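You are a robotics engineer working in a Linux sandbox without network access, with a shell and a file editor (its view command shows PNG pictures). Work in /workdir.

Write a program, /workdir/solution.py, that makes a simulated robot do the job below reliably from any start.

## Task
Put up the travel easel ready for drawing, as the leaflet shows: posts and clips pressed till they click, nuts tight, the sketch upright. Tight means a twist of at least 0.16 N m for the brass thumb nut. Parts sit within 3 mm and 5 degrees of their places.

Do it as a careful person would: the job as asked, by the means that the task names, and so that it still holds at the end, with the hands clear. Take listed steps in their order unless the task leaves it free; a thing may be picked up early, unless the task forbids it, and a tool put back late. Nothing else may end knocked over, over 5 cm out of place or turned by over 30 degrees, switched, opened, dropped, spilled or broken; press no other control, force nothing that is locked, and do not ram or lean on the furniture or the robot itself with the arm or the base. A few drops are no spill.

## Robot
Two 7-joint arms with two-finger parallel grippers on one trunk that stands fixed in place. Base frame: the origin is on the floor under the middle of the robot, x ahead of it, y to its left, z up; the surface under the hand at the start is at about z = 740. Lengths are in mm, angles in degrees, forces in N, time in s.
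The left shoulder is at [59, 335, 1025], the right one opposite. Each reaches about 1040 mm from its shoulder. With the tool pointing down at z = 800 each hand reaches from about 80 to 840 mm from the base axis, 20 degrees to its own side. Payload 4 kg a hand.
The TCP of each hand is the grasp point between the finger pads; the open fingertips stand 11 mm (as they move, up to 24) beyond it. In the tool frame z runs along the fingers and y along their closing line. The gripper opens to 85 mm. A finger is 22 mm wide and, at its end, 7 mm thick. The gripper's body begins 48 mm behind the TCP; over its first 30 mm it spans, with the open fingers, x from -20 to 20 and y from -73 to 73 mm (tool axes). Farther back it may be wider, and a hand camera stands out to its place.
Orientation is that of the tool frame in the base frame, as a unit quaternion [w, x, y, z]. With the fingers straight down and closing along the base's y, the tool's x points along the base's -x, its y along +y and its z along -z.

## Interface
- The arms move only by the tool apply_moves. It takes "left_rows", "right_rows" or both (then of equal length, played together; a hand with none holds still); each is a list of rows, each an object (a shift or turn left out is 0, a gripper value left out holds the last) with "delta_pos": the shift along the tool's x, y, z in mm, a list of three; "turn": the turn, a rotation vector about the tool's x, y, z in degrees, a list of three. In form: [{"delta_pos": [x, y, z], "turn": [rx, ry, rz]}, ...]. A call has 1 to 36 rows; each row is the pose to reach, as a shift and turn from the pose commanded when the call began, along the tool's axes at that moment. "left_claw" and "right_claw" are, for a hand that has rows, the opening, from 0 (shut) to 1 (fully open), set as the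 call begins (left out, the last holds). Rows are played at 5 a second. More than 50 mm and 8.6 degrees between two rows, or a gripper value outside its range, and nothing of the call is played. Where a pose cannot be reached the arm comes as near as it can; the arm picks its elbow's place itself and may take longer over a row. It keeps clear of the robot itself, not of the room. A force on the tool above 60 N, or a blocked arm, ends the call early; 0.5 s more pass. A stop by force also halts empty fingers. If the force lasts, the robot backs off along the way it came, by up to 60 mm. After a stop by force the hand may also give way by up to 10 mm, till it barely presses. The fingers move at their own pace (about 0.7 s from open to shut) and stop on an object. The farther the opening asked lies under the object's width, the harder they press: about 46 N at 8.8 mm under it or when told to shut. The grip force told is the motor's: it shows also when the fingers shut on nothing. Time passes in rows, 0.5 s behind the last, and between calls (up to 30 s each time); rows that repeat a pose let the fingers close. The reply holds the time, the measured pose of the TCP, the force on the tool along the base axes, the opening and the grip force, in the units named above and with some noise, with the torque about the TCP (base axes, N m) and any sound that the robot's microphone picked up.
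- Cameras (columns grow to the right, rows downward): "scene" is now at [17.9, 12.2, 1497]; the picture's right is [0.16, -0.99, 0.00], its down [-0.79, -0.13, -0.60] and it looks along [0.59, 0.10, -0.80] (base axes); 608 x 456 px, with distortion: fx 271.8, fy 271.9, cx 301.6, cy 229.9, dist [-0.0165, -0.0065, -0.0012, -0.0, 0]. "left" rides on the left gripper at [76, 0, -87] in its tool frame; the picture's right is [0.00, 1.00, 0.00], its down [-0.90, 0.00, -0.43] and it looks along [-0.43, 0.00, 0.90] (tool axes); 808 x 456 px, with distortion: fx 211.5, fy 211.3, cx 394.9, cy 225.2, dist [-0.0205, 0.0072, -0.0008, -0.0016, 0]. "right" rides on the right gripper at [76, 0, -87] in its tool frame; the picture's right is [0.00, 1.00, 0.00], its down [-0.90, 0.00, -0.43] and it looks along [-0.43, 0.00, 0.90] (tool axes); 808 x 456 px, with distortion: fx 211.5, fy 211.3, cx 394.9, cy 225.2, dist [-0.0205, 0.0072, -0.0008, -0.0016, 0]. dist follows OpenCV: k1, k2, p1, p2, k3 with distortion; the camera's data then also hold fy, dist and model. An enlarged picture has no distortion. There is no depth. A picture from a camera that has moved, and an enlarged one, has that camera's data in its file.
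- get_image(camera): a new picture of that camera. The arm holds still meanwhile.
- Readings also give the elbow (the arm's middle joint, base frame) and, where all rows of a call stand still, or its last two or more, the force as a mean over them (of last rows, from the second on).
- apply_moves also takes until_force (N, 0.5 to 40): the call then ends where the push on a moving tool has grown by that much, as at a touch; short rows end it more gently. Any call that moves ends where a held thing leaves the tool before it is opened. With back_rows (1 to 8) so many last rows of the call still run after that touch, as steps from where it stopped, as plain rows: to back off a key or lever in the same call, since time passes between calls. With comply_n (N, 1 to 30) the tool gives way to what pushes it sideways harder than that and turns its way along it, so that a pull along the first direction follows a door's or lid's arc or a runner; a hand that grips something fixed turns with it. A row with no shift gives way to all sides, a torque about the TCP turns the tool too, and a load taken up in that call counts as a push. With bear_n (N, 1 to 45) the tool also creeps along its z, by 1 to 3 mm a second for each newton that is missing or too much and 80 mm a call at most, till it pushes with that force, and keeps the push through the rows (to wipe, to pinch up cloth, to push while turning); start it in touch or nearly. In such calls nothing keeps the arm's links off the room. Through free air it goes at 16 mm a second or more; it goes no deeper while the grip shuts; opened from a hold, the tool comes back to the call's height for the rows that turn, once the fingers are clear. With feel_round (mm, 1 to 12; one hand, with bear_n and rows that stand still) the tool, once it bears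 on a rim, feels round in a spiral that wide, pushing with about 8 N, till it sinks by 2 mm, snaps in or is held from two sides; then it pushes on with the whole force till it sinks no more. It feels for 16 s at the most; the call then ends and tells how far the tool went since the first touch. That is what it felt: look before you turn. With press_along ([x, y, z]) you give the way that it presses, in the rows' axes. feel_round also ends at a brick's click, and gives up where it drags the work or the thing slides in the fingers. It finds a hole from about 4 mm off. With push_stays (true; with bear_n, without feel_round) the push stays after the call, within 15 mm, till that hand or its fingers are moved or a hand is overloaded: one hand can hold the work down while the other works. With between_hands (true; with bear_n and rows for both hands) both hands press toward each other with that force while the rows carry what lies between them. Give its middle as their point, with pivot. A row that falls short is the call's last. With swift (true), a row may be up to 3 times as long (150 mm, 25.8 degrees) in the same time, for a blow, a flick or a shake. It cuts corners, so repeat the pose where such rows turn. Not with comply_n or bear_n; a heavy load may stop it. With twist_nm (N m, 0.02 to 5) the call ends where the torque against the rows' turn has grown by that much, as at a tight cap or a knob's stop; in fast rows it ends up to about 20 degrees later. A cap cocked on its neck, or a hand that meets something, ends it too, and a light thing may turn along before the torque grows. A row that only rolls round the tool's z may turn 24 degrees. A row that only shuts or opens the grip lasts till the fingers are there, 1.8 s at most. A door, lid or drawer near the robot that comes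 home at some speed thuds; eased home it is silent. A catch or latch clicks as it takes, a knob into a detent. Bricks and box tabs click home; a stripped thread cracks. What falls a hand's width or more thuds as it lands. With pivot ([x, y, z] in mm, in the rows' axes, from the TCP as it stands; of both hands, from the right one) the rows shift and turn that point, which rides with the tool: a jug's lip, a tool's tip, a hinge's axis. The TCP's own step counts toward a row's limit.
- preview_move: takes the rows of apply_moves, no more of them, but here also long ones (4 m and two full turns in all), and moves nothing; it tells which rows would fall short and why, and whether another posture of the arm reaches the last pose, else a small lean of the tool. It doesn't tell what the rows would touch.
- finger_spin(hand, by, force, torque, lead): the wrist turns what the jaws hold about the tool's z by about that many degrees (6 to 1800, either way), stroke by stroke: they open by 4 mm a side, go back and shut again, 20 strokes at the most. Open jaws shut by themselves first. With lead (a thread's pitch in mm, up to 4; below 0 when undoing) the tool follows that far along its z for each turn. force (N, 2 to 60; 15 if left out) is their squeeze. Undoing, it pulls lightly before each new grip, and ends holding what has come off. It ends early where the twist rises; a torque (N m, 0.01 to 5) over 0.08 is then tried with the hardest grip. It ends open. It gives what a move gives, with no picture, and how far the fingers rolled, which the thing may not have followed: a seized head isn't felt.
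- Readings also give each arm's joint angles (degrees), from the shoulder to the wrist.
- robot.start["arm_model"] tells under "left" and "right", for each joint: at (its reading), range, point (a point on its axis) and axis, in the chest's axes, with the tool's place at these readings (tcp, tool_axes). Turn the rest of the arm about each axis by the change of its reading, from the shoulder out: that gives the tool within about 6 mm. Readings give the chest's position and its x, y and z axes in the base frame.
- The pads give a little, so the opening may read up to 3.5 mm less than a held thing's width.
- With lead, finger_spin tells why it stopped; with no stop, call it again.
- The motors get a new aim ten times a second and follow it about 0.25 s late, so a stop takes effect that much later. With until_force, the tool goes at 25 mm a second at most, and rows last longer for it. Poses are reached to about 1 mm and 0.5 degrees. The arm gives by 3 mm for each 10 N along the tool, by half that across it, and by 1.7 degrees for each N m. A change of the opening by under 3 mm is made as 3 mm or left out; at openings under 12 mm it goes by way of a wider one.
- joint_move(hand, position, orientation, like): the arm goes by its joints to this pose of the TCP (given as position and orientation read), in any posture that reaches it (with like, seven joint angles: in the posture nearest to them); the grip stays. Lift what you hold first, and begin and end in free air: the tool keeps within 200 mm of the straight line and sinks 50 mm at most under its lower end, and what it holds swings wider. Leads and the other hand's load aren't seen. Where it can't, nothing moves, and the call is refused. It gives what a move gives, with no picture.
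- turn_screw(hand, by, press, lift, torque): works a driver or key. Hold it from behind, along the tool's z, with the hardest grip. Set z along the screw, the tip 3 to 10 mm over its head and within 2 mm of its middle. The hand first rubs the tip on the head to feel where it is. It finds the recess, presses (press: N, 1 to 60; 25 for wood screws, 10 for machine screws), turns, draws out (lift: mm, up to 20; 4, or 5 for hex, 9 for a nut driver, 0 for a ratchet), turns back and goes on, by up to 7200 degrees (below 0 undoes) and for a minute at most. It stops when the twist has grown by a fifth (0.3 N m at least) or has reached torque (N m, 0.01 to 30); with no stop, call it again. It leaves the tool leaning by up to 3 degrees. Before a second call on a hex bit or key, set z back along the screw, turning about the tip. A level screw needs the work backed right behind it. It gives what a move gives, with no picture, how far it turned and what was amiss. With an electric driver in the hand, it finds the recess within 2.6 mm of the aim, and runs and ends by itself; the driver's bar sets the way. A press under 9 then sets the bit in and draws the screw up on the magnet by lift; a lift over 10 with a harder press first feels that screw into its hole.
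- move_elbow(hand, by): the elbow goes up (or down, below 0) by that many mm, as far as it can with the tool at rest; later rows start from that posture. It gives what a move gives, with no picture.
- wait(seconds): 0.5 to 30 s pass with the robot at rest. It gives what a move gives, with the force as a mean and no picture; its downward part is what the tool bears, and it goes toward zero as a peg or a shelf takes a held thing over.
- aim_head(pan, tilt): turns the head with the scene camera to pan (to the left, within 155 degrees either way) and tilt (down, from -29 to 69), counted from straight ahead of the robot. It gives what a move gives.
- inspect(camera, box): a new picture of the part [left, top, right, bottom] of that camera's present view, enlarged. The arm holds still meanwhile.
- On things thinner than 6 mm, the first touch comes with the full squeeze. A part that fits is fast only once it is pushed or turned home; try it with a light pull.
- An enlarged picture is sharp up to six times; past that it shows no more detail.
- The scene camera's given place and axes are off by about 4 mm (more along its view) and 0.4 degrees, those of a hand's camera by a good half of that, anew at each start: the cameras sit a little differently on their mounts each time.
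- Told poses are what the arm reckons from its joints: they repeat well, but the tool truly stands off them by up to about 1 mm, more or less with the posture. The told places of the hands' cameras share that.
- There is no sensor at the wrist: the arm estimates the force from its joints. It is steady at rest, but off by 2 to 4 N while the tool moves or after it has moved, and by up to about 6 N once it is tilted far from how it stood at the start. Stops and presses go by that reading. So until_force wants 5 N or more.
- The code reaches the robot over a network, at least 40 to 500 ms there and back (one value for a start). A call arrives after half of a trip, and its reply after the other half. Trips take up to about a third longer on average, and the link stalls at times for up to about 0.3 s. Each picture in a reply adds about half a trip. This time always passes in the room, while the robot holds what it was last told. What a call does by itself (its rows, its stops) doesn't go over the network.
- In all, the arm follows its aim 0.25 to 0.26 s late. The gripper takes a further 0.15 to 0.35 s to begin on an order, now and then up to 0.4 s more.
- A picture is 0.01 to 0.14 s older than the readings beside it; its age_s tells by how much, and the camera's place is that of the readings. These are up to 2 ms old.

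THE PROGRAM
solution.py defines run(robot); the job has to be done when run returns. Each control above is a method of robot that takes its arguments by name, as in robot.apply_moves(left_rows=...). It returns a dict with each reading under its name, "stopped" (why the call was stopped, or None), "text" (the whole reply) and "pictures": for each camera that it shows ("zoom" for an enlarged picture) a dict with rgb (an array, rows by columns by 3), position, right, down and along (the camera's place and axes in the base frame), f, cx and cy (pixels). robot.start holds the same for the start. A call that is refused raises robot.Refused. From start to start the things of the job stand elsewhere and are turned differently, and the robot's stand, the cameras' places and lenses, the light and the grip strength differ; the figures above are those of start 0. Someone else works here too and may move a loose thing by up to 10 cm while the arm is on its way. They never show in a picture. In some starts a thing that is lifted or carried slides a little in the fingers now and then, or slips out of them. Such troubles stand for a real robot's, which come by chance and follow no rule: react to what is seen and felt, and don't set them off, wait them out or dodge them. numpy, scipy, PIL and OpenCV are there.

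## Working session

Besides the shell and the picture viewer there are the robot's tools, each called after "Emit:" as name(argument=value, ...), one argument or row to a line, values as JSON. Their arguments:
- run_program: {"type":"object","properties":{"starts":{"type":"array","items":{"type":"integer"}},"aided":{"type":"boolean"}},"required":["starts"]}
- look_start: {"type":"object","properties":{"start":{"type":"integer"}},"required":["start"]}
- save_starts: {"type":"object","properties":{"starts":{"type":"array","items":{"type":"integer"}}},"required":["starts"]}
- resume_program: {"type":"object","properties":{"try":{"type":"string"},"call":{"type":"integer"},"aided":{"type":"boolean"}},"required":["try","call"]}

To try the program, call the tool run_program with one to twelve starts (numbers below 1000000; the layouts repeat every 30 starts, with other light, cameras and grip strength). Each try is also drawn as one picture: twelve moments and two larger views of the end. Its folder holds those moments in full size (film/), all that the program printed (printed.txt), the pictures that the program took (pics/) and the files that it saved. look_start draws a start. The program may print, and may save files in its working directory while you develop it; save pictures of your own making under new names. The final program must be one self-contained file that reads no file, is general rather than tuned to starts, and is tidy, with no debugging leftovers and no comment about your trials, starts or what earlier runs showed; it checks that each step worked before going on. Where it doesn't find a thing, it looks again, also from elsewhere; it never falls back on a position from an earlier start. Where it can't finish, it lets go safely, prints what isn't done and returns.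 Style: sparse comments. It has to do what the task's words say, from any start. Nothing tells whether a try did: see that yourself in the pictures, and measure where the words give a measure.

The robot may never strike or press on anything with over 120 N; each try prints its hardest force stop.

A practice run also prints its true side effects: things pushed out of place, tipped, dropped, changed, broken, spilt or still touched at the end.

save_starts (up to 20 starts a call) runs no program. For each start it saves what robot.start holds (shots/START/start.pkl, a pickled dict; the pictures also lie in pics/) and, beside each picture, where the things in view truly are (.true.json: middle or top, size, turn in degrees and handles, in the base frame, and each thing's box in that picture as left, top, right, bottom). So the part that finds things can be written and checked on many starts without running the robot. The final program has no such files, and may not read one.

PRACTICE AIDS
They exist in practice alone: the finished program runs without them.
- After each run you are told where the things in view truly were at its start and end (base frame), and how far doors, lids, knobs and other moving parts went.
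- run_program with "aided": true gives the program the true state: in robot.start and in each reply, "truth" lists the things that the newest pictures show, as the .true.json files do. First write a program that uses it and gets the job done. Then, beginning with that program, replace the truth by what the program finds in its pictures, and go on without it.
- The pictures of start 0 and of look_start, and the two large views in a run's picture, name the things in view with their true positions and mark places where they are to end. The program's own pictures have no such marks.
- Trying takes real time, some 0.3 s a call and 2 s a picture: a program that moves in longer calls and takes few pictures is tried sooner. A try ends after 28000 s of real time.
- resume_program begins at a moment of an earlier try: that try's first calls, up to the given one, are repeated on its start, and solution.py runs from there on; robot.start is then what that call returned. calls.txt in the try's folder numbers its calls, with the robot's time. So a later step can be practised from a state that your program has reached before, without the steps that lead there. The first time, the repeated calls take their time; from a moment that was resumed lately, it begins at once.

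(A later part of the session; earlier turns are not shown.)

```bash
cd /workdir/dev; cat a_geom.py b_models.py
```

```text
"""Puts up the travel easel as its leaflet shows.

Every part is known as a small solid model. A part is found by its colour and outline, and its
pose is then fitted to the edges in enlarged hand-camera pictures: before it is gripped, in the
hand next to its seat, and once more after it was let go. Lengths are in mm, angles in degrees.
"""
import collections
import contextlib
import functools
import itertools
import re

import cv2
import numpy as np
from scipy.optimize import least_squares
from scipy.spatial import ConvexHull, cKDTree
from scipy.spatial.transform import Rotation

X, Y, Z = np.eye(3)
TABLE = 740.0


class Trouble(Exception):
    """A step did not work and may be tried again."""


# ---------------------------------------------------------------- poses (4 x 4 matrices)

def unit(v):
    v = np.asarray(v, float)
    return v / (np.linalg.norm(v, axis=-1, keepdims=True) + 1e-12)


def pose(place=(0, 0, 0), rotvec=(0, 0, 0)):
    T = np.eye(4)
    T[:3, :3] = Rotation.from_rotvec(rotvec, degrees=True).as_matrix()
    T[:3, 3] = place
    return T


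def shift(x=0.0, y=0.0, z=0.0):
    T = np.eye(4)
    T[:3, 3] = x, y, z
    return T


def turn(axis, angle):
    return pose(rotvec=np.multiply(axis, angle))


def frame(place, y, z):
    T = shift(*place)
    T[:3, 2] = unit(z)
    T[:3, 0] = unit(np.cross(y, z))
    T[:3, 1] = np.cross(T[:3, 2], T[:3, 0])
    return T


def inv(T):
    return np.linalg.inv(T)


def carry(T, points):
    return np.asarray(points, float) @ T[:3, :3].T + T[:3, 3]


def moved(T, by):
    return shift(*by) @ T


def rotvec(T):
    return Rotation.from_matrix(T[:3, :3]).as_rotvec(degrees=True)


def apart(A, B):
    """Distance and angle between two poses."""
    return np.linalg.norm(A[:3, 3] - B[:3, 3]), np.linalg.norm(rotvec(inv(A) @ B))


def angle(a, b):
    return np.degrees(np.arccos(np.clip(np.sum(unit(a) * unit(b), -1), -1, 1)))


def heading(v):
    return np.degrees(np.arctan2(v[1], v[0]))


def swing(a, b):
    """The shortest turn from direction a to direction b, as a rotation vector."""
    return unit(np.cross(a, b)) * angle(a, b)


def blend(A, B, step, turn_step=8.0, laps=0):
    """Poses from A (left out) to B; laps adds whole turns about the z axis."""
    tip = swing(A[:3, 2], B[:3, 2])
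    roll = rotvec(inv(pose(rotvec=tip) @ A) @ B)[2] + 360 * laps
    way = B[:3, 3] - A[:3, 3]
    n = int(max(np.linalg.norm(way) / step, np.hypot(np.linalg.norm(tip), roll) / turn_step)) + 1
    poses = []
    for t in np.arange(1, n + 1) / n:
        T = pose(rotvec=tip * t) @ A @ turn(Z, roll * t)
        T[:3, 3] = A[:3, 3] + way * t
        poses.append(T)
    return poses


# ---------------------------------------------------------------- solid models

def box(x, y, z):
    return np.array(list(itertools.product(x, y, z)), float)


def square(half, z):
    return box((-half, half), (-half, half), (z,))


def oblong(x, y, z):
    return np.array([[x[0], y[0], z], [x[1], y[0], z], [x[1], y[1], z], [x[0], y[1], z]], float)


def circle(radius, z, at=(0, 0), n=20):
    a = (np.arange(n) + 0.5) * 2 * np.pi / n
    return np.c_[at[0] + radius * np.cos(a), at[1] + radius * np.sin(a), np.full(n, z)]


def lathe(*rings, at=(0, 0), n=20):
    return np.vstack([circle(radius, z, at, n) for radius, z in rings])


def prism(outline, x):
    """An outline in y and z, drawn out along x."""
    return np.array([(u, y, z) for u in x for y, z in outline], float)


class Shape:
    """Convex solids, each with a tint, and the rims of holes (outline, outward normal) in them."""

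    def __init__(self, solids, rims=(), step=1.2):
        self.solids = [np.asarray(corners, float) for corners, _ in solids]
        self.tints = [tint for _, tint in solids]
        self.corners = np.vstack(self.solids)
        self.size = np.ptp(self.corners, axis=0)
        self.middle = self.corners.min(0) + self.size / 2
        self.radius = np.linalg.norm(self.corners - self.middle, axis=1).max()
        self.hulls = [ConvexHull(corners) for corners in self.solids]
        self.faces = [h.equations[np.unique(h.equations.round(3) + 0.0, axis=0, return_index=True)[1]]
                      for h in self.hulls]
        self.planes = np.vstack(self.faces)
        self.first = np.cumsum([0] + [len(f) for f in self.faces[:-1]])
        self.rims, self.step = rims, step

    @staticmethod
    def union(members):
        solids = [(carry(T, corners), tint) for shape, T in members
                  for corners, tint in zip(shape.solids, shape.tints)]
        rims = [(carry(T, outline), T[:3, :3] @ normal) for shape, T in members for outline, normal in shape.rims]
        return Shape(solids, rims, 1.5)

    def depth(self, points):
        """How far outside the shape the points lie, at least; below 0 they are inside."""
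        return np.min([(faces[:, :3] @ points.T + faces[:, 3:]).max(0) for faces in self.faces], 0)

    def hides(self, eye, points, swell=-0.15):
        a = points @ self.planes[:, :3].T + self.planes[:, 3] - swell
        b = self.planes[:, :3] @ eye + self.planes[:, 3] - swell
        t = a / np.where(a == b, 1e-9, a - b)
        enter = np.where(a > 0, np.where(b < 0, t, 9), 0)
        leave = np.where(b > 0, np.where(a < 0, t, -9), 1)
        return (np.maximum.reduceat(enter, self.first, axis=1)
                < np.minimum.reduceat(leave, self.first, axis=1)).any(1)

    def edges(self):
        """Rows of point, direction, the normals of the two faces, and the solid (-1: a rim)."""
        lines = []
        for k, hull in enumerate(self.hulls):
            normals = hull.equations[:, :3]
            for i, neighbours in enumerate(hull.neighbors):
                for c, j in enumerate(neighbours):
                    if j > i and normals[i] @ normals[j] < 0.9999:
                        a, b = hull.points[np.delete(hull.simplices[i], c)]
                        lines.append((a, b, normals[i], normals[j], k))
        for outline, normal in self.rims:
            for a, b in zip(outline, np.roll(outline, 1, 0)):
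                lines.append((a, b, normal, unit(outline.mean(0) - (a + b) / 2), -1))
        rows = []
        for a, b, n1, n2, k in lines:
            n = max(1, round(np.linalg.norm(b - a) / self.step))
            rows += [[*(a + (b - a) * t), *unit(b - a), *n1, *n2, k] for t in (np.arange(n) + 0.5) / n]
        rows = np.array(rows)
        across = unit(rows[:, 6:9] - rows[:, 9:12]) * 0.5
        buried = np.minimum(self.depth(rows[:, :3] + across), self.depth(rows[:, :3] - across)) < -0.02
        return rows[~buried | (rows[:, 12] < 0)]

    @functools.cache
    def skin(self, spacing):
        """Rows of point, normal and solid, spread over the outer surface."""
        rows = []
        for k, hull in enumerate(self.hulls):
            for triangle, plane in zip(hull.points[hull.simplices], hull.equations):
                apex = np.argmin(np.linalg.norm(np.roll(triangle, 1, 0) - np.roll(triangle, 2, 0), axis=1))
                a, b, c = np.roll(triangle, -apex, 0)
                for t in np.linspace(0, 1, int(np.linalg.norm(b - a) / spacing * 1.5) + 2):
                    line = np.linspace(a + t * (b - a), a + t * (c - a),
                                       int(t * np.linalg.norm(c - b) / spacing * 1.5) + 2)
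                    rows.append(np.c_[line, np.tile([*plane[:3], k], (len(line), 1))])
        rows = np.vstack(rows)
        rows = rows[self.depth(rows[:, :3] + 0.1 * rows[:, 3:6]) > 0]
        cell = np.c_[np.round(rows[:, :3] / spacing), np.round(rows[:, 3:6])] + 0.0
        return rows[np.unique(cell, axis=0, return_index=True)[1]]

    def rests(self):
        """The poses in which the shape can lie on a level top, with its middle over the origin."""
        centre = np.average([(s.min(0) + s.max(0)) / 2 for s in self.solids], 0,
                            [h.volume for h in self.hulls])
        hull, rests = ConvexHull(self.corners), []
        for plane in sorted(hull.equations, key=lambda plane: -np.abs(plane[:3]).max().round(4)):
            if any(angle(-T[2, :3], plane[:3]) < 20 for T in rests):
                continue
            T = pose(rotvec=swing(plane[:3], -Z) if plane[2] < 0.9999 else 180 * X)
            points = carry(T, self.corners)
            foot = points[points[:, 2] < points[:, 2].min() + 0.05, :2]
            rim = ConvexHull(foot, qhull_options='QJ').equations
            weight = carry(T, centre)
            if -(rim[:, :2] @ weight[:2] + rim[:, 2]).max() > 0.03 * (weight[2] - points[:, 2].min()):
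                rests.append(moved(T, -np.r_[carry(T, self.middle)[:2], points[:, 2].min()]))
        return rests


def gap(shape, T, cloud):
    """The least distance, up to 40 mm, from a shape at T to a cloud of points."""
    points = T[:3, :3].T @ cloud.T - (T[:3, 3] @ T[:3, :3])[:, None]
    near = (np.abs(points - shape.middle[:, None]) < shape.size[:, None] / 2 + 40).all(0)
    return shape.depth(points[:, near].T).min(initial=40)


def headroom(shape, T):
    """How far the shape's lowest corner stands over the table."""
    return (T[..., 2, :3] @ shape.corners.T).min(-1) + T[..., 2, 3] - TABLE


# ---------------------------------------------------------------- the parts
# The easel's frame lies on the table between the four sockets: x to the right, y to the back.

SLOPE = 25.0
DECK = 22.0
POST_X, POST_Y = 115.0, 68.0
SHORT_RISE = 30.0
TALL_RISE = SHORT_RISE + 2 * POST_Y * np.tan(np.radians(SLOPE))
COLLAR = 30.0
RAMP = shift(z=DECK + (SHORT_RISE + TALL_RISE) / 2) @ turn(X, SLOPE)
STUD_Y, ARM_THICK, LEDGE_THICK = -67.3, 15.6, 18.0
STUDS = RAMP @ shift(0, STUD_Y, ARM_THICK)
LEDGE = STUDS @ shift(y=-1)  # it slides down the slope by the play of its holes
FACE = LEDGE @ shift(y=20)
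NOTCH_X, NOTCH_Y = 65.0, 150.0


def post_shape(rise, collar):
    top = shift(z=rise) @ turn(X, SLOPE)
    lean = np.tan(np.radians(SLOPE))
    neck = [(x, y, rise + y * lean - 2.4) for x in (-10, 10) for y in (-10, 10)]
    crown = carry(top, box((-8.5, 8.5), (-9.5, 9.5), (0,)))
    solids = [(np.vstack([square(10, 0), neck, crown]), 'wood'),
              (np.vstack([square(7, 0), square(7, -13.4), square(5, -16.1)]), 'wood'),
              (carry(top, lathe((4.04, 0), (4.04, 8.5), (2.3, 10.2), n=16)), 'pale')]
    if collar:
        solids.append((box((-13, 13), (-10, 10), (0, COLLAR)), 'wood'))
    return Shape(solids, step=0.8)


def base_shape():
    solids = [(box((x - 13, x + 13), (-90, 90), (3, DECK)), 'wood') for x in (-POST_X, POST_X)]
    solids += [(box((-102, 102), (y - 8.8, y + 8.8), (7, 17)), 'wood') for y in (-72, 72)]
    solids += [(box((x - 1, x + 1), (-70, 70), (0, 3)), None) for x in (-POST_X, POST_X)]
    solids.append((box((128, 200), (-90, 16), (3, DECK)), 'wood'))
    rims = [oblong((x - 7.3, x + 7.3), (y - 7.3, y + 7.3), DECK)
            for x in (-POST_X, POST_X) for y in (-POST_Y, POST_Y)]
    rims += [oblong((169.4, 184.6), (-35.6, 5.6), DECK), circle(15.3, DECK, (177, -66))]
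    return Shape(solids, [(rim, Z) for rim in rims], step=1.5)


def rail_shape():
    rims = [(oblong((x - 10.7, x + 10.7), (-10.7, 10.7), z), side * Z)
            for x in (-POST_X, POST_X) for z, side in ((0, -1), (12, 1))]
    return Shape([(box((-133, 133), (-17, 17), (0, 12)), 'wood')], rims)


def arm_shape():
    solids = [(box((-10, 10), (-91, 97), (0, ARM_THICK)), 'wood'),
              (lathe((3, ARM_THICK), (3, 43.2), (2.3, 44), at=(0, STUD_Y), n=12), 'brass')]
    return Shape(solids, [(circle(4.6, 0, (0, y)), -Z) for y in (-75, 75)])


def ledge_shape():
    solids = [(box((-140, 140), (-22, 20), (0, LEDGE_THICK)), 'wood'),
              (box((-98, 98), (-22, -17), (LEDGE_THICK, 25)), 'wood')]
    return Shape(solids, [(circle(3.8, z, (x, 0)), side * Z)
                          for x in (-POST_X, POST_X) for z, side in ((0, -1), (LEDGE_THICK, 1))])


def board_shape():
    solids = [(box((-140, 140), (0, NOTCH_Y), (0, 6)), 'pale')]
    for low, high in (((-140, -85.5), (-140, -89)), ((-44.5, 44.5), (-41, 41)), ((85.5, 140), (89, 140))):
        solids.append((np.vstack([box(low, (NOTCH_Y,), (0, 6)), box(high, (157,), (0, 6))]), 'pale'))
    solids += [(box((x - 5, x + 5), (27, 116), (-8, 0)), 'wood') for x in (-98.5, 98.5)]
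    return Shape(solids, step=2.0)


def clip_shape():
    solids = [(box((-20, 20), (0, 1.6), (-9.5, 9.5)), 'black')]
    for side in (-1, 1):
        wall = [(0, 7.9), (0, 9.5), (-19.2, 7.9), (-19.2, 9.5)]
        flare = [(-19.2, 7.9), (-19.2, 9.5), (-24.8, 10.5), (-24.8, 12.1)]
        solids += [(prism(np.multiply(part, (1, side)), (-20, 20)), 'black') for part in (wall, flare)]
    return Shape(solids, step=0.8)


def pencil_shape():
    along = turn(Y, 90)
    return Shape([(carry(along, lathe((4, -86), (4, 68), n=6)), 'green'),
                  (carry(along, lathe((3.5, 68), (1, 82), n=12)), 'pale'),
                  (carry(along, lathe((1, 82), (0.3, 86), n=6)), None)])


def holder_shape():
    rims = [(oblong((x - 7.6, x + 7.6), (-7.6, 7.6), 20), Z) for x in (-72, -24, 24, 72)]
    return Shape([(box((-96, 96), (-22, 22), (0, 20)), 'pale')], rims, step=1.5)


SHAPES = {
    'base': base_shape(),
    'tall post': post_shape(TALL_RISE, True),
    'short post': post_shape(SHORT_RISE, False),
    'rail': rail_shape(),
    'arm': arm_shape(),
    'ledge': ledge_shape(),
    'nut': Shape([(lathe((11.2, 3), (11.8, 3.6), (11.8, 12.4), (11.2, 13)), 'brass'),
                  (lathe((7.4, 0), (7.4, 3)), 'brass')],
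                 [(circle(3.3, 0), -Z), (circle(3.3, 13), Z)], step=0.8),
    'board': board_shape(),
    'pad': Shape([(box((-105, 105), (0, 148), (0, 9)), 'white')], step=2.0),
    'clip': clip_shape(),
    'bottle': Shape([(lathe((13, 0), (14.5, 2), (14.5, 7)), 'black'), (lathe((14.5, 7), (14.5, 31)), None),
                     (lathe((14.5, 31), (14.5, 38), (12, 43), (8, 45.7)), 'sepia'),
                     (lathe((10.1, 45.7), (10.1, 58), (5, 60)), 'white'),
                     (lathe((5, 60), (3, 72), n=12), 'white')], step=1.0),
    'eraser': Shape([(np.vstack([box((-7, 7), (-19, 19), (1, 25)), box((-6, 6), (-20, 20), (1, 25)),
                                box((-6, 6), (-19, 19), (0, 26))]), 'blue')], step=0.8),
    'pencil': pencil_shape(),
    'holder': holder_shape(),
    'cradle': Shape([(box((x - 5, x + 5), y, z), 'pale') for x in (-45, 45)
                     for y, z in (((-15, 15), (0, 12)), ((-8, -5), (12, 19)), ((5, 8), (12, 19)))]
                    + [(box((-40, 40), (-10, 10), (0, 3)), 'pale')]),
    'rack': Shape([(box((-75, 75), (-76, 16), (0, 6)), None)]
                  + [(box((-75, 75), (y - 3, y + 3), (6, 28)), 'pale') for y in (-65, -46, -11, 5)], step=3),
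    'leaflet': Shape([(carry(turn(X, 60), box((-210, 210), (0, 300), (0, 3))), 'white'),
                      (box((-209, 209), (4, 180), (0, 3)), None),
                      (prism([(8, 3), (172, 3), (140, 235)], (-128, 128)), None)], step=4),
}
UPRIGHT = turn(X, 90)
RIDERS = {
    'rack': [('board', shift(z=6) @ UPRIGHT), ('pad', shift(0, -51, 6) @ UPRIGHT)],
    'holder': [('tall post', shift(x, 0, 20)) for x in (-24, 24)],
    'cradle': [('pencil', shift(4, 0, 15.7))],
}


MOUNT = frame((75.6, 0, -86), (-0.9027, 0, -0.4303), (-0.4303, 0, 0.9027))


def fingertip(width):
    """How far the fingertips stand beyond the TCP at this opening."""
    return np.sqrt(57.13 ** 2 - (min(width, 85) / 2 - 4.93) ** 2) - 32.4


def open_pads():
    """The edges of the open finger pads that the hand's camera sees free of the linkage."""
    tip = fingertip(85)
    arc = [(6 + 5 * np.cos(a), tip - 5 + 5 * np.sin(a)) for a in np.radians([0, 22.5, 45, 67.5, 90])]
    outline = [(x * side, z) for x, z in [(11, tip - 30), *arc] for side in (-1, 1)]
    pads = Shape([([(x, side * y, z) for x, z in outline for y in (42.7, 49.3)], 'black')
                  for side in (-1, 1)], step=0.5)
    x, _, z = pads.edges[:, :3].T
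    pads.edges = pads.edges[(z > tip - 9) | (x < -10.9) & (z > tip - 29)]
    return pads


@functools.cache
def gripper(width, cameras=True):
    """The gripper at an opening, with the wrist and what stands out from it, in the tool's frame."""
    tip, gap = fingertip(width), width / 2
    arc = [(6 + 5 * np.cos(a), tip - 5 + 5 * np.sin(a)) for a in np.radians([0, 45, 90])]
    pad = [(x * side, y, z) for x, z in [(11, tip - 38), *arc] for side in (-1, 1) for y in (gap, gap + 6.6)]
    finger = prism([(gap + 6, tip - 5), (gap + 10, tip - 10), (gap + 15, tip - 32), (gap + 6, tip - 38)], (-8, 8))
    knuckle = prism([(gap + 6, tip - 38), (gap + 15, tip - 30), (gap + 30, tip - 47), (gap + 31, tip - 55),
                     (62 + width / 14, -66 - width / 4), (30, -95)], (-14, 14))
    link = prism([(gap + 3, tip - 42), (gap + 13, tip - 42), (20, -80), (6, -72)], (-20, 20))
    solids = [np.multiply(part, (1, side, 1)) for part in (pad, finger, knuckle, link) for side in (-1, 1)]
    solids.append(np.vstack([box((-22, 22), (-38, 38), (-56,)), lathe((45, -100), (47, -360), n=8)]))
    if cameras:
        solids += [box((-60, -30), (-22, 22), (-128, -82)), box((40, 95), (-17, 17), (-118, -80)),
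                   box((0, 84), (-47, 47), (-165, -130))]
    return Shape([(solid, 'black') for solid in solids])


# ---------------------------------------------------------------- how the parts are held

SPARE = 10.0


def yaws(count):
    return [turn(Z, 360 * k / count) for k in range(count)]


def grips(points, spans, bites, leans=60, toward=-Z, rolls=(np.eye(4),), skews=(), makeshift=False):
    """Rows for Grips. spans: closing line and width; bites: how far the fingertips go past the point."""
    rows = []
    for point, (line, width), lean, bite, side, roll, skew in itertools.product(
            points, spans, range(-leans, leans + 1, 15), bites, (1, -1), rolls, (0, *skews)):
        T = roll @ frame(point, side * line, carry(turn(line, lean), toward)) @ turn(X, skew)
        cost = 0.15 * (bites[0] - bite) + 0.02 * np.linalg.norm(np.subtract(point, points[0])) + 0.25 * abs(skew)
        rows.append((T @ shift(z=bite - fingertip(width)), width, abs(lean), makeshift or skew != 0, cost + 2 * makeshift))
    return rows


class Grips:
    """Tool poses in a part's frame, each with the width between the pads and a cost.

    A makeshift grip only serves to fetch a part that lies awkwardly and to set it down elsewhere.
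    """

    def __init__(self, shape, groups):
        rows = [(T, width, *rest) for T, width, *rest in itertools.chain(*groups)
                if gap(gripper(round(width + SPARE)), T, shape.skin(4)[:, :3]) > 2.5]
        self.poses, self.widths, self.leans, self.makeshift, self.costs = map(np.array, zip(*rows))


def flips(kind):
    middle = shift(*SHAPES[kind].middle)
    return [np.eye(4)] + [middle @ turn(axis, 180) @ inv(middle) for axis in (X, Y, Z)]


def round_spans(width):
    return [(T[:3, 0], width) for T in yaws(12)[:6]]


PENCIL_ROLLS = [turn(X, roll) for roll in (0, -30, 30, -60, 60, -15, 15)]
GRIPS = {kind: Grips(SHAPES[kind], groups) for kind, *groups in [
    ('tall post', grips([(0, 0, 64)], [(X, 20), (Y, 20)], (11, 6, 3), 135, skews=(-15, 15)),
     grips([(0, 0, 45), (0, 0, 82)], [(X, 20), (Y, 20)], (3,), 135, makeshift=True),
     grips([(0, 0, 12)], [(X, 26), (Y, 20)], (3,), 135, makeshift=True)),
    ('short post', grips([(0, 0, 15)], [(X, 20), (Y, 20)], (9, 6, 3), 135, skews=(-15, 15))),
    ('rail', grips([(x, 0, 6) for x in (0, -28, 28, -56, 56, -84, 84)], [(Y, 34)], (4.3, 2.6, 0.5), 45)),
    ('arm', grips([(0, y, 7.5) for y in (0, -25, 25, 50)], [(X, 20)], (5.5, 4, 2, 0), 45, skews=(-12, 12)),
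     grips([(0, STUD_Y, 33)], [(Y, 6)], (3.5,), 90, makeshift=True),
     *(grips([(0, y, 7.8) for y in (0, -35, 45)], [(Z, ARM_THICK)], (2,), 30, way, makeshift=True) for way in (X, -X))),
    ('ledge', grips([(x, -1, 9) for x in (0, -36, 36, -72, 72)], [(Y, 42)], (7, 5, 3), 45)),
    ('nut', grips([(0, 0, 8)], round_spans(23.6), (5.5, 2.5, 0.5), 45),
     grips([(0, 0, 5), (0, 0, 8)], [(Y, 23.6)], (3, 0.5), 120, Z, makeshift=True)),
    ('board', grips([(0, 135, 3)], [(Z, 6)], (4,), 45, -Y)),
    ('pad', grips([(0, 126, 4.5)], [(Z, 9)], (4,), 45, -Y)),
    ('clip', grips([(0, 2.5, z) for z in (-8, 8)], [(X, 40)], (7.5,), 90, -Y, skews=(-12, 12)),
     grips([(0, -14, z) for z in (-4, 4)], [(X, 40)], (7.5, 4), 90, Y, makeshift=True),
     grips([(x, -8, 0) for x in (-12, 12)], [(Z, 19)], (6, 2), 180, -Y, makeshift=True)),
    ('eraser', grips([(0, 0, 21)], [(X, 14), (Y, 40)], (5, 3, 0), 45),
     grips([(0, 0, 17)], [(X, 14), (Y, 40)], (3, 1), 135, makeshift=True),
     grips([(0, 0, 13)], [(Z, 26)], (3,), 135, X, makeshift=True)),
    ('bottle', grips([(0, 0, 32)], round_spans(29), (7, 3)),
     grips([(0, 0, 26)], [(Y, 29)], (7, 3), 120, Z, makeshift=True)),
    ('pencil', grips([(x, 0, 0) for x in (0, -20, 20, -42, 42, -64, 60)], [(Y, 7)], (4.5, 2.2), 30, rolls=PENCIL_ROLLS)),
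]}
# Turns that suit a part's seat as well, that leave its shape as it is, and that leave it much alike from afar.
SAME = {'rail': yaws(2), 'nut': yaws(12), 'bottle': yaws(12), 'eraser': yaws(2),
        'clip': [np.eye(4), turn(Y, 180)], 'pencil': PENCIL_ROLLS}
TWINS = dict(SAME, rail=flips('rail'), eraser=flips('eraser'), pencil=[turn(X, 60 * k) for k in range(6)])
ALIKE = {'tall post': yaws(4), 'short post': yaws(4) + [turn(X, 180) @ T for T in yaws(4)],
         'arm': yaws(2), 'ledge': yaws(2), 'pencil': yaws(2), 'cradle': yaws(2),
         'clip': [turn(X, 90 * k) for k in range(4)]}
```

```bash
cd /workdir/dev; cat c_vision.py d_search.py e_robot.py
```

```text
# ---------------------------------------------------------------- seeing

def ramp(x, low, high):
    return np.clip((x - low) / (high - low), 0, 1)


class View:
    """An enlarged picture, with its camera's pose and the colour of the table top in it."""

    def __init__(self, picture, place, grey):
        self.place, self.f, self.grey = place, picture['f'], grey
        self.centre = np.array([picture['cx'], picture['cy']])
        self.size = np.array(picture['rgb'].shape[1::-1])
        self.image = cv2.GaussianBlur(picture['rgb'].astype(np.float32), (0, 0), 0.8) / np.float32(grey)
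        self.blockers = []

    def project(self, points):
        c = (points - self.place[:3, 3]) @ self.place[:3, :3]
        depth = np.maximum(c[..., 2], 1)
        return self.centre + self.f * c[..., :2] / depth[..., None], depth

    def inside(self, uv, rim=3):
        return ((uv > rim) & (uv < self.size - 1 - rim)).all(-1)

    def rays(self, uv):
        return np.c_[(uv - self.centre) / self.f, np.ones(len(uv))] @ self.place[:3, :3].T

    @staticmethod
    def read(image, uv):
        flat = np.float32(uv).reshape(-1, 2)
        grid = np.resize(flat, (len(flat) // 1000 + 1, 1000, 2))
        values = cv2.remap(image, grid, None, cv2.INTER_LINEAR, borderMode=cv2.BORDER_REPLICATE)
        return values.reshape(-1, *image.shape[2:])[:len(flat)].reshape(*uv.shape[:-1], *image.shape[2:])

    def tints(self):
        """For each tint, how much every pixel looks like it."""
        r, g, b = np.moveaxis(np.log(self.image + 0.04), 2, 0)
        red, yellow = r - g, g - b
        light = self.image.mean(2)
        warm = ramp(red + yellow, 0.12, 0.26) * ramp(light, 0.1, 0.2)
        ruddy = red - 0.68 * yellow
        plain = ramp(np.abs(red) + np.abs(yellow), 0.3, 0.18)
        bare = plain * ramp(light, 0.6, 0.75) * ramp(light, 1.6, 1.4)
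        ground = (cv2.blur(bare * light, (201, 201)) + 0.02) / (cv2.blur(bare, (201, 201)) + 0.02)
        black = ramp(self.image.max(2) / ground, 0.62, 0.46)
        golden = ramp(yellow - 1.3 * np.abs(red), 0.2, 0.4) * ramp(yellow + 0.2 * ramp(light, 1.1, 1.4), 0.45, 0.65)
        glare = ramp(self.image[..., 1] * self.grey[1], 210, 230) * ramp(red, 0.13, 0.08)
        return {
            'wood': warm * ramp(ruddy, -0.05, 0.02),
            'pale': warm * ramp(ruddy, 0.08, 0.01) * ramp(yellow, 0.95, 0.7),
            'brass': np.maximum(golden, 0.7 * glare),
            'blue': ramp(-red - yellow, 0.25, 0.45) * ramp(-yellow, 0.05, 0.15),
            'green': ramp(-red, 0.15, 0.3) * ramp(yellow, -0.05, 0.05),
            'black': black,
            'sepia': ramp(light / ground, 0.7, 0.5) * ramp(red, 0.12, 0.3),
            'white': plain * ramp(light, 0.6, 1.5),
            'clutter': 1 - plain * (1 - black) * ramp(light, 1.5, 1.3),
        }

    def grain(self):
        """The edges in the picture, as vectors of up to unit length at twice their angle."""
        scale = 8 * (self.image.mean(2, keepdims=True) + 0.35)
        u, v = (cv2.Sobel(self.image, -1, *order) / scale for order in ((1, 0), (0, 1)))
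        u, v = (1.6 * change - 0.6 * change.mean(2, keepdims=True) for change in (u, v))
        return np.dstack([(u * u - v * v).sum(2), (2 * u * v).sum(2)]) / ((u * u + v * v).sum(2, keepdims=True) + 1e-3)

    def seen(self, points, things):
        """Which points lie in the picture and behind none of the things (shape, pose, swell)."""
        free = self.inside(self.project(points)[0])
        eye = self.place[:3, 3]
        rays = unit(points - eye)
        for shape, T, swell in [*things, *self.blockers]:
            to = carry(T, shape.middle) - eye
            near = free & (to @ to - (rays @ to) ** 2 < (shape.radius + 5) ** 2)
            if near.any():
                back = inv(T)
                free[near] = ~shape.hides(carry(back, eye), carry(back, points[near]), swell)
        return free


def camera_pose(picture):
    return frame(picture['position'], picture['down'], picture['along'])


def table_grey(picture):
    """The commonest colour on the table top."""
    view = View(picture, camera_pose(picture), (1, 1, 1))
    uv = view.project(box(range(320, 800, 16), range(-450, 500, 16), (TABLE,)))[0]
    colours = view.read(view.image, uv[view.inside(uv)]) + 1
    logs = np.log(colours)
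    traits = np.c_[np.diff(logs) / 0.05, logs[:, 1] / 0.2]
    likeness = np.exp(-((traits[:, None] - traits) ** 2).sum(2))
    alike = colours[likeness[likeness.sum(1).argmax()] > 0.1]
    return alike.mean(0) * np.percentile(alike[:, 1], 70) / alike[:, 1].mean()


def stitch(pictures):
    """One picture from enlarged ones that a camera took from the same place."""
    f = pictures[0]['f']
    spans = np.array([[(np.array(corner) - (p['cx'], p['cy'])) * f / p['f']
                       for corner in ((0, 0), p['rgb'].shape[1::-1])] for p in pictures])
    low, high = spans.min((0, 1)), spans.max((0, 1))
    rgb = np.zeros((*(high - low).astype(int)[::-1], 3), np.uint8)
    for p, span in zip(pictures, spans):
        cv2.warpAffine(p['rgb'], np.c_[np.eye(2) * f / p['f'], span[0] - low], rgb.shape[1::-1], rgb,
                       borderMode=cv2.BORDER_TRANSPARENT)
    return dict(pictures[0], rgb=rgb, cx=-low[0], cy=-low[1])


def visible_edges(view, shape, T, others):
    """Rows of shape.edges that the view shows, which are outline, their inward side and their spacing."""
    rows = shape.edges
    to_eye = unit(carry(inv(T), view.place[:3, 3]) - rows[:, :3])
    first, second = (to_eye * rows[:, 6:9]).sum(1), (to_eye * rows[:, 9:12]).sum(1)
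    rim = rows[:, 12] < 0
    outline = ~rim & (first * second < 0)
    crease = ~rim & (np.minimum(first, second) > 0.12) & ((rows[:, 6:9] * rows[:, 9:12]).sum(1) < 0.5)
    keep = np.flatnonzero(outline | crease | rim & (first > 0.15))
    keep = keep[view.inside(view.project(carry(T, rows[keep, :3]))[0])]
    thinning = max((len(keep) + 1) / 700, 1)
    length = np.cumsum(np.linalg.norm(np.cross(to_eye[keep], rows[keep, 3:6]), axis=1)) / thinning
    keep = keep[np.diff(np.floor(length), prepend=-1) > 0]
    keep = keep[view.seen(carry(T, rows[keep, :3]), [(shape, T, -0.15), *others])]
    inward = np.where((first < second)[:, None], -rows[:, 6:9], -rows[:, 9:12])
    return rows[keep], outline[keep], inward[keep], shape.step * thinning


def find_edges(view, shape, T, others, reach):
    """Looks across each visible edge for its trace in the picture, up to reach mm away.

    Gives the points, the planes through the camera in which they are seen, their weights,
    the size of a pixel there, whether they are outline, and their spacing.
    """
    rows, outline, inward, spacing = visible_edges(view, shape, T, others)
    if len(rows) < 4:
        return np.zeros((0, 3)), np.zeros((0, 4)), *np.zeros((3, 0)), 0
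    points = carry(T, rows[:, :3])
    uv, depth = view.project(points)
    along = unit(view.project(points + rows[:, 3:6] @ T[:3, :3].T)[0] - uv)
    across = along[:, ::-1] * [1, -1]
    across[((view.project(points + inward @ T[:3, :3].T)[0] - uv) * across).sum(1) > 0] *= -1
    span = np.clip(reach * view.f / depth, 3.0, 45)
    k = np.arange(-int(span.max()) - 3, int(span.max()) + 4)
    line = uv[:, None] + k[:, None] * across[:, None]
    colour = sum(view.read(view.image, line + side * along[:, None]) for side in (-1.5, 0, 1.5)) / 3
    change = np.gradient(colour, axis=1)
    light = change.mean(2, keepdims=True)
    contrast = np.sqrt(light[..., 0] ** 2 + 2.5 * ((change - light) ** 2).sum(2))
    strength = contrast / (colour.mean(2) + 0.35)
    own = np.zeros_like(contrast)
    for solid in np.unique(rows[outline, 12]).astype(int):
        if shape.tints[solid]:
            mine = outline & (rows[:, 12] == solid)
            own[mine] = view.read(view.tints[shape.tints[solid]], line[mine])
    leaving = np.clip(np.roll(own, 3, 1) - np.roll(own, -3, 1), 0, 1)
    peak = (contrast >= np.roll(contrast, 1, 1)) & (contrast > np.roll(contrast, -1, 1))
    peak &= (strength > 0.012) & (np.abs(k) <= span[:, None])
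    merit = peak * np.sqrt(np.minimum(strength, 0.08)) * (1 + 2.5 * leaving) * np.exp(-(k / span[:, None]) ** 2)
    n, best = np.arange(len(rows)), merit.argmax(1).clip(1, len(k) - 2)
    before, at, after = (contrast[n, best + d] for d in (-1, 0, 1))
    offset = k[best] + np.clip(0.5 * (before - after) / np.minimum(before - 2 * at + after, -1e-9), -0.5, 0.5)
    trace = uv + offset[:, None] * across
    normal = unit(np.cross(view.rays(trace), view.rays(trace + across[:, ::-1] * [1, -1])))
    weight = (merit.max(1) > 0) * np.where(outline | (rows[:, 12] < 0), 1.0, 0.35)
    return rows[:, :3], np.c_[normal, -normal @ view.place[:3, 3]], weight, depth / view.f, outline, spacing


def sweep(view, shape, T, others, spans, axes, count=3):
    """The poses round T at which the view's edges run most like the shape's; spans as a fit's give."""
    rows = visible_edges(view, shape, T, others)[0]
    if len(rows) < 8:
        return []
    rows = rows[::len(rows) // 160 + 1]
    points = carry(T, rows[:, :3])
    uv, depth = view.project(points)
    u, v = unit(view.project(points + rows[:, 3:6] @ T[:3, :3].T)[0] - uv).T
    points = carry(inv(axes), points)
    steps = np.repeat([1.5, np.degrees(1.5 / np.linalg.norm(points - points.mean(0), axis=1).max())], 3)
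    counts = np.minimum(np.round(np.divide(spans, steps)), [14, 14, 14, 6, 6, 6]).astype(int)
    cells = np.array(list(itertools.product(*(range(-n, n + 1) for n in counts))))
    changes = cells * np.divide(spans, np.maximum(counts, 1))
    turns = Rotation.from_rotvec(changes[:, 3:], degrees=True).as_matrix()
    placed = carry(axes, points @ turns.transpose(0, 2, 1) + changes[:, None, :3])
    grain = cv2.GaussianBlur(view.grain, (0, 0), max(0.8 * view.f / np.median(depth), 0.8))
    runs = np.c_[v * v - u * u, -2 * u * v]
    scores = np.maximum((view.read(grain, view.project(placed)[0]) * runs).sum(2), 0)
    scores, poses = np.sqrt(scores + 0.02) @ (np.maximum(runs @ runs.T, 0) ** 2).sum(1) ** -0.5, []
    for _ in range(count):
        best = scores.argmax()
        poses.append(axes @ pose(changes[best, :3], changes[best, 3:]) @ inv(axes) @ T)
        scores[np.abs(cells - cells[best])[:, :3].max(1) < 3] = 0
    return poses


class Fit:
    """A pose fitted to edges.

    Support is the share of them that was found where it should be. Evidence is their length,
    less half of those that were missed: it tells between quite different poses of one part.
    """

    def __init__(self, shape, T, view, others=(), give=(5, 5, 5, 5, 5, 5), axes=None, reach=3.0):
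        """give: how far the pose may shift along and turn about the axes (a pose; else the room's).

        A seventh unknown lets the outline swell or shrink a little, as blur makes it do.
        """
        axes = shift(*carry(T, shape.middle)) if axes is None else axes
        others = [(s, at, 0.6) for s, at in others]
        start, change = T, np.zeros(7)
        self.support = self.evidence = 0.0
        for search in (reach, reach * 0.7, max(reach * 0.4, 1.5), 1.2, 0.9):
            points, planes, weight, pixel, outline, spacing = find_edges(view, shape, T, others, search)
            if np.count_nonzero(weight) < 8:
                break
            normals = planes[:, :3] @ axes[:3, :3]
            for _ in range(5):
                placed = carry(T, points)
                miss = (placed * planes[:, :3]).sum(1) + planes[:, 3] + change[6] * outline
                scale = np.hypot(search * 0.3, pixel * 0.7)
                trust = weight / (1 + (miss / scale) ** 2) ** 2 / (0.25 ** 2 + pixel ** 2) * min(40 / weight.sum(), 1)
                J = np.c_[normals, np.radians(np.cross(carry(inv(axes), placed), normals)), outline]
                prior = np.diag(1 / np.square([*give, 0.12]))
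                change -= np.linalg.solve(J.T * trust @ J + prior, J.T @ (trust * miss) + prior @ change)
                T = axes @ pose(change[:3], change[3:6]) @ inv(axes) @ start
            close = (weight > 0) & (np.abs(miss) < np.hypot(0.4, 1.2 * pixel))
            counts = np.where(weight == 0.35, 0.35, 1)
            facing = counts[:, None] * (planes[:, :3] @ T[:3, :3]) ** 4
            weakest = ((close @ facing + 1) / (facing.sum(0) + 1)).min()
            self.support = 0.6 * (close @ counts) / counts.sum() + 0.4 * weakest
            self.evidence = spacing * (1.5 * close - 0.5).sum()
        self.pose, self.change = T, change[:6]
        self.tint = tint_match(shape, T, view, others)
        self.score = self.support * self.tint
        self.good = self.tint > 0.12 and self.support > (0.55 if self.tint > 0.3 else 0.85)


def tint_match(shape, T, view, others):
    """The share of the shape's visible surface that has its tint."""
    rows = shape.skin(max(2.0, round(shape.radius / 25)))
    points = carry(T, rows[:, :3])
    facing = np.flatnonzero((unit(view.place[:3, 3] - points) * (rows[:, 3:6] @ T[:3, :3].T)).sum(1) > 0.3)
    facing = facing[::len(facing) // 400 + 1]
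    facing = facing[view.seen(points[facing], [(shape, T, -0.15), *others])]
    hits = [view.read(view.tints[shape.tints[solid]], view.project(points[facing[rows[facing, 6] == solid]])[0])
            for solid in np.unique(rows[facing, 6]).astype(int) if shape.tints[solid]]
    return float(np.concatenate(hits).mean()) if hits else 0.0


def paint(canvas, outlines, value=1):
    for points in outlines:
        hull = cv2.convexHull(np.float32(np.clip(points, -1e4, 1e4)))
        cv2.fillConvexPoly(canvas, np.int32(hull * 8), value, shift=3)


def unexplained(view, things, piled):
    """The view's tints, less what the known things cover; where things may be piled, less only their own."""
    covers = collections.defaultdict(lambda: np.zeros(view.image.shape[:2], np.uint8))
    for k, (shape, T, *_) in enumerate([*things, *view.blockers]):
        for solid, tint in zip(shape.solids, shape.tints):
            uv, depth = view.project(carry(T, solid))
            if depth.min() > 5:
                paint(covers[tint if piled and k < len(things) else None], [uv])
                paint(covers['clutter'], [uv])
    return {name: tint * (1 - cv2.dilate(covers[name] | covers[None], np.ones((3, 3))))
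            for name, tint in view.tints.items()}


class Search:
    """Slides and turns the outline of a shape, lying as in rest, over the tints of a view."""

    def __init__(self, view, tints, shape, rest):
        self.view, self.tints, self.shape, self.rest = view, tints, shape, rest
        self.names = sorted(set(shape.tints) - {None})
        self.foreign = 'white' if self.names == ['white'] else 'clutter'
        corners = carry(rest, shape.corners)
        self.height, self.width = np.ptp(corners[:, 2]), np.hypot(*corners[:, :2].T).max()
        self.level = TABLE + corners[:, 2].min() + self.height / 2

    def stencil(self, T, origin, pixel, half):
        """Weights on the level through origin: for each tint inside the outline, for clutter round it."""
        eye = self.view.place[:3, 3]
        rays = [carry(T, solid) - eye for solid in self.shape.solids]
        labels = np.zeros((2 * half + 1, 2 * half + 1), np.uint8)
        for k in np.argsort([-np.linalg.norm(r.sum(0)) / len(r) for r in rays]):
            shadow = eye + rays[k] * (origin[2] - eye[2]) / rays[k][:, 2:] - origin
            tint = self.shape.tints[k]
            paint(labels, [shadow[:, :2] / pixel + half], self.names.index(tint) + 1 if tint else 9)
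        layers = [np.float32(labels == k + 1) for k in range(len(self.names))]
        area = max(sum(layer.sum() for layer in layers), 1)
        ring = np.float32(cv2.dilate(labels, np.ones((5, 5))) > 0) - (labels > 0)
        return [layer / area for layer in layers] + [ring * -0.7 / max(ring.sum(), 1)]

    def scan(self, x, y, cell, pixel, yaws):
        """The peaks (score, x, y, yaw) within cell pixels of a spot."""
        origin, eye = np.array([x, y, self.level]), self.view.place[:3, 3]
        slant = min(np.hypot(*(origin - eye)[:2]) / max(eye[2] - self.level, 1), 2)
        half = int((self.width * 1.15 + self.height * slant / 1.6) / pixel) + 3
        steps = np.arange(-cell - half, cell + half + 1) * pixel
        uv = np.float32(self.view.project(origin + np.dstack(np.meshgrid(steps, steps, 0)))[0])
        maps = [cv2.remap(self.tints[name], uv, None, cv2.INTER_LINEAR) for name in self.names + [self.foreign]]
        best, best_yaw = np.zeros((2, 2 * cell + 1, 2 * cell + 1))
        for yaw in yaws:
            weights = self.stencil(pose((x, y, TABLE), Z * yaw) @ self.rest, origin, pixel, half)
            if any(w.sum() > 0.15 and m.sum() < 0.25 * np.count_nonzero(w) for m, w in zip(maps, weights)):
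                break
            score = sum(cv2.matchTemplate(m, w, cv2.TM_CCORR) for m, w in zip(maps, weights))
            best_yaw[score > best] = yaw
            best = np.maximum(best, score)
        return [(best[r, c], x + (c - cell) * pixel, y + (r - cell) * pixel, best_yaw[r, c])
                for r, c in np.argwhere((best > 0.1) & (best == cv2.dilate(best, np.ones((7, 7)))))]

    def best(self, area, headings=(0, 360), count=8):
        """The likeliest poses, with their scores, in an area given by its x and y limits."""
        pixel = np.clip(self.shape.radius / 20, 2.2, 10)
        cell = int(np.clip(9000 / self.height, 16 * pixel + 70, 300) / pixel / 2)
        yaw_step = 120 * pixel / self.width
        yaws = np.arange(*headings, yaw_step)
        spots = itertools.product(*(np.arange(low, high, 2 * cell * pixel) + cell * pixel for low, high in area))
        peaks = sorted((peak for x, y in spots for peak in self.scan(x, y, cell, pixel, yaws)), reverse=True)
        found = []
        for _, x, y, yaw in peaks[:count + 2]:
            finer = self.scan(x, y, 9, pixel / 2.5, yaw + np.linspace(-1, 1, 9) * yaw_step)
            found += sorted(finer)[-1:]
        return [(score, pose((x, y, TABLE), Z * yaw) @ self.rest) for score, x, y, yaw in sorted(found)[::-1][:count]]


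# ---------------------------------------------------------------- the arms

UPPER_ARM, FOREARM, WRIST = 420.8, 314.3, 309.5
DOWN = turn(Y, 180)
HOVER = 70.0


class Rig:
    """The robot's calls and its latest readings. Catches are clicks heard and nuts come tight."""

    def __init__(self, robot):
        self.robot, self.last = robot, robot.start
        self.lenses = robot.start['pictures']
        self.greys = {name: table_grey(picture) for name, picture in self.lenses.items()}
        self.catches = 0

    def call(self, method, **arguments):
        try:
            reply = getattr(self.robot, method)(**arguments)
        except self.robot.Refused as refusal:
            raise Trouble(f'{method} was refused: {refusal}')
        if 'left_position' in reply:
            self.last = reply
        self.catches += bool(re.search(r'heard.*(snap|click)|rose to the torque', reply['text']))
        return reply

    def enlarge(self, camera, middle, zoom):
        size = np.array(self.lenses[camera]['rgb'].shape[1::-1])
        half = size / 2 / np.clip(zoom, 1.01, 6)
        middle = np.clip(middle, half, size - half)
        corners = np.r_[middle - half, middle + half].round().astype(int)
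        return self.call('inspect', camera=camera, box=corners.tolist())['pictures']['zoom']


class Hand:
    def __init__(self, rig, name):
        self.rig, self.name = rig, name
        self.side = 1 if name == 'left' else -1
        self.shoulder = np.add(rig.last['chest position'], (59, 335.3 * self.side, 0))
        self.home = pose((400, 570 * self.side, 1030), Z * (180 + 9 * self.side)) @ DOWN
        self.mount = MOUNT
        self.thing = self.held = None
        self.idle_force = np.zeros(3)

    def reading(self, name):
        return self.rig.last[f'{self.name}_{name}']

    @property
    def pose(self):
        w, x, y, z = self.reading('orientation')
        return pose(self.reading('position'), Rotation.from_quat([x, y, z, w]).as_rotvec(degrees=True))

    @property
    def width(self):
        return self.reading('width')

    def posture(self, T):
        """Stretch of the arm, lean of the upper arm, bend of the wrist and roll of the last joint."""
        z = T[..., :3, 2]
        line = T[..., :3, 3] - WRIST * z - self.shoulder
        stretch, way = np.linalg.norm(line, axis=-1, keepdims=True), unit(line)
        along = (UPPER_ARM ** 2 - FOREARM ** 2 + stretch ** 2) / (2 * stretch)
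        elbow = way * along + unit(Z - way * way[..., 2:]) * np.sqrt(np.maximum(UPPER_ARM ** 2 - along ** 2, 0))
        axis = np.cross(line - elbow, z)
        roll = np.degrees(np.arctan2((axis * T[..., :3, 0]).sum(-1), -(axis * T[..., :3, 1]).sum(-1)))
        return stretch[..., 0], angle(way, Z) - angle(way, elbow), angle(line - elbow, z), -roll * self.side

    def strain(self, T):
        """A cost that grows toward the limits of the arm and of the room, and is infinite beyond them."""
        stretch, lean, bend, roll = self.posture(T)
        wrist = T[..., :3, 3] - WRIST * T[..., :3, 2]
        aside = np.abs(wrist[..., 1])
        trunk = np.hypot(np.maximum(wrist[..., 0], 0), np.maximum(aside - 330, 0))
        other = np.hypot(wrist[..., 0] - 120, wrist[..., 1] + self.shoulder[1])
        shares = np.array([ramp(stretch, 680, 727), ramp(stretch, 380, 290), ramp(lean, 18, 3), ramp(bend, 95, 112),
                           0.7 * ramp(bend, 25, 5), ramp(np.abs(roll), 120, 165),
                           ramp(trunk, 260, 125), ramp(aside, 610, 690), 0.9 * ramp(other, 200, 90)])
        return np.where(shares.max(0) < 1, 2 * (shares ** 2).sum(0), np.inf)

    def within_reach(self, T, lean=3):
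        """The pose, shifted level till the arm is neither stretched nor its upper half near upright."""
        line = T[:3, 3] - WRIST * T[:3, 2] - self.shoulder
        out, elbow = np.hypot(*line[:2]), carry(turn(Y, lean), Z * UPPER_ARM)
        near, far, beyond = np.sqrt(np.maximum(np.square([290, 727, FOREARM]) - (line[2] - [0, 0, elbow[2]]) ** 2, 0))
        return moved(T, np.r_[line[:2], 0] * (np.clip(out, max(near, elbow[0] + beyond), far) / out - 1))

    @property
    def flipped(self):
        """Whether the shoulder or the wrist is bent the other way than usual."""
        joints = self.reading('joint angles')
        return joints[1] < 3 or abs(joints[4]) > 120 or joints[5] < -15

    def drifted(self, limit):
        """Whether the arm has left its usual posture, with the elbow up, by more than this angle."""
        return self.flipped or abs(self.reading('joint angles')[2]) > limit

    def rows(self, poses):
        rows, back, last = [], inv(self.pose), np.zeros(3)
        for T in poses:
            short = rotvec(back @ T)
            last = min(short, short - 360 * unit(short), key=lambda way: np.linalg.norm(way - last))
            rows.append({'delta_pos': (back @ T)[:3, 3].tolist(), 'turn': last.tolist()})
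        return rows

    def reaches(self, poses):
        rows = self.rows(poses[::-(len(poses) // 36 + 1)][::-1])
        return 'short' not in self.rig.call('preview_move', **{f'{self.name}_rows': rows})['text']

    def move(self, poses, width=None, **how):
        """One call through the poses."""
        if width is not None:
            how[f'{self.name}_claw'] = float(np.clip(width / 85, 0, 1))
        reply = self.rig.call('apply_moves', **{f'{self.name}_rows': self.rows(poses)}, **how)
        if self.thing and 'left the tool' in reply['text']:
            lost, self.thing = self.thing, None
            lost.upset = True
            if lies(lost.shape, lost.last):
                lost.last = laid(lost.shape, self.pose @ self.held)
            raise Trouble(f'the {lost.kind} slipped out')
        return reply

    def follow(self, poses, width=None):
        """Goes through the poses in free air."""
        for start in range(0, len(poses), 20):
            part = poses[start:start + 20]
            stopped = self.move(part + part[-1:], width)['stopped']
            if not stopped and 2.5 < apart(self.pose, part[-1])[0] < 30:
                stopped = self.move(blend(self.pose, part[-1], 10) + part[-1:])['stopped']
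            self.idle_force = np.array(self.reading('wrist_force'))
            distance, twist = apart(self.pose, part[-1])
            if stopped or distance > 8 or twist > 4:
                raise Trouble(f'the {self.name} hand stopped short: {stopped}')

    def line(self, T, width=None, step=30):
        self.follow(blend(self.pose, T, step), width)

    def feel(self, T, force, slow=0):
        """Goes straight to T, slowly at both ends, or till it meets this force; gives what is left."""
        start = self.pose
        length = np.linalg.norm(T[:3, 3] - start[:3, 3])
        marks = [0]
        while marks[-1] < length:
            gentle = marks[-1] < slow or marks[-1] > length - 10
            marks.append(min(marks[-1] + (1.5 if gentle else max(4, length / 18)), length))
        poses = []
        for mark in marks[1:] + marks[-1:]:
            poses.append(start @ pose(rotvec=rotvec(inv(start) @ T) * min(mark / 8, mark / length + 0.5, 1)))
            poses[-1][:3, 3] += (T[:3, 3] - start[:3, 3]) * mark / length
        self.move(poses, until_force=force)
        return (T[:3, 3] - self.pose[:3, 3]) @ unit(T[:3, 3] - start[:3, 3])

    def press(self, way, force, **how):
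        """Pushes one way with this force and keeps the push; gives how far the hand went."""
        start = self.pose
        self.move([start] * 6, bear_n=float(np.clip(force - self.idle_force @ way, 1, 45)),
                  press_along=(way @ start[:3, :3]).tolist(), **how)
        return (self.pose - start)[:3, 3] @ way

    def withdraw(self):
        self.line(self.within_reach(self.pose @ shift(z=-HOVER)), step=15)

    def untangle(self, T):
        """Goes to a pose by the joints, into the usual posture; false if there is no such way."""
        x, y, z, w = Rotation.from_matrix(T[:3, :3]).as_quat()
        with contextlib.suppress(Trouble):
            self.rig.call('joint_move', hand=self.name, position=T[:3, 3].tolist(), orientation=[w, x, y, z],
                          like=[-35, 20, 0, 88, 0, 72, 26])
        return apart(self.pose, T)[0] < 15

    def jaws(self, width):
        return self.move([self.pose], width)

    def look(self, points):
        """An enlarged picture of the points."""
        place, lens = self.pose @ self.mount, self.rig.lenses[self.name]
        size = np.array(lens['rgb'].shape[1::-1])
        seen = carry(inv(place), points)
        uv = np.clip(lens['f'] * seen[:, :2] / np.maximum(seen[:, 2:], 1) + (lens['cx'], lens['cy']), 0, size)
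        picture = self.rig.enlarge(self.name, (uv.min(0) + uv.max(0)) / 2, (size / (np.ptp(uv, axis=0) + 16)).min())
        view = View(picture, place, self.rig.greys[self.name])
        view.blockers = [(gripper(round(self.width), False), self.pose, 1.5)]
        return view

    def calibrate(self):
        """Finds how the camera sits on the hand from the open fingers in its picture."""
        pads = open_pads()
        view = self.look(carry(self.pose, np.vstack([pads.corners, pads.corners + 15 * Z])))
        view.place, view.blockers, T = MOUNT, [], np.eye(4)
        for reach in (7, 1.5):
            fit = Fit(pads, T, view, give=(4, 4, 4, 0.25, 0.25, 0.25), axes=MOUNT, reach=reach)
            T = fit.pose
        self.mount = inv(T) @ MOUNT
        return fit.support > 0.7
```

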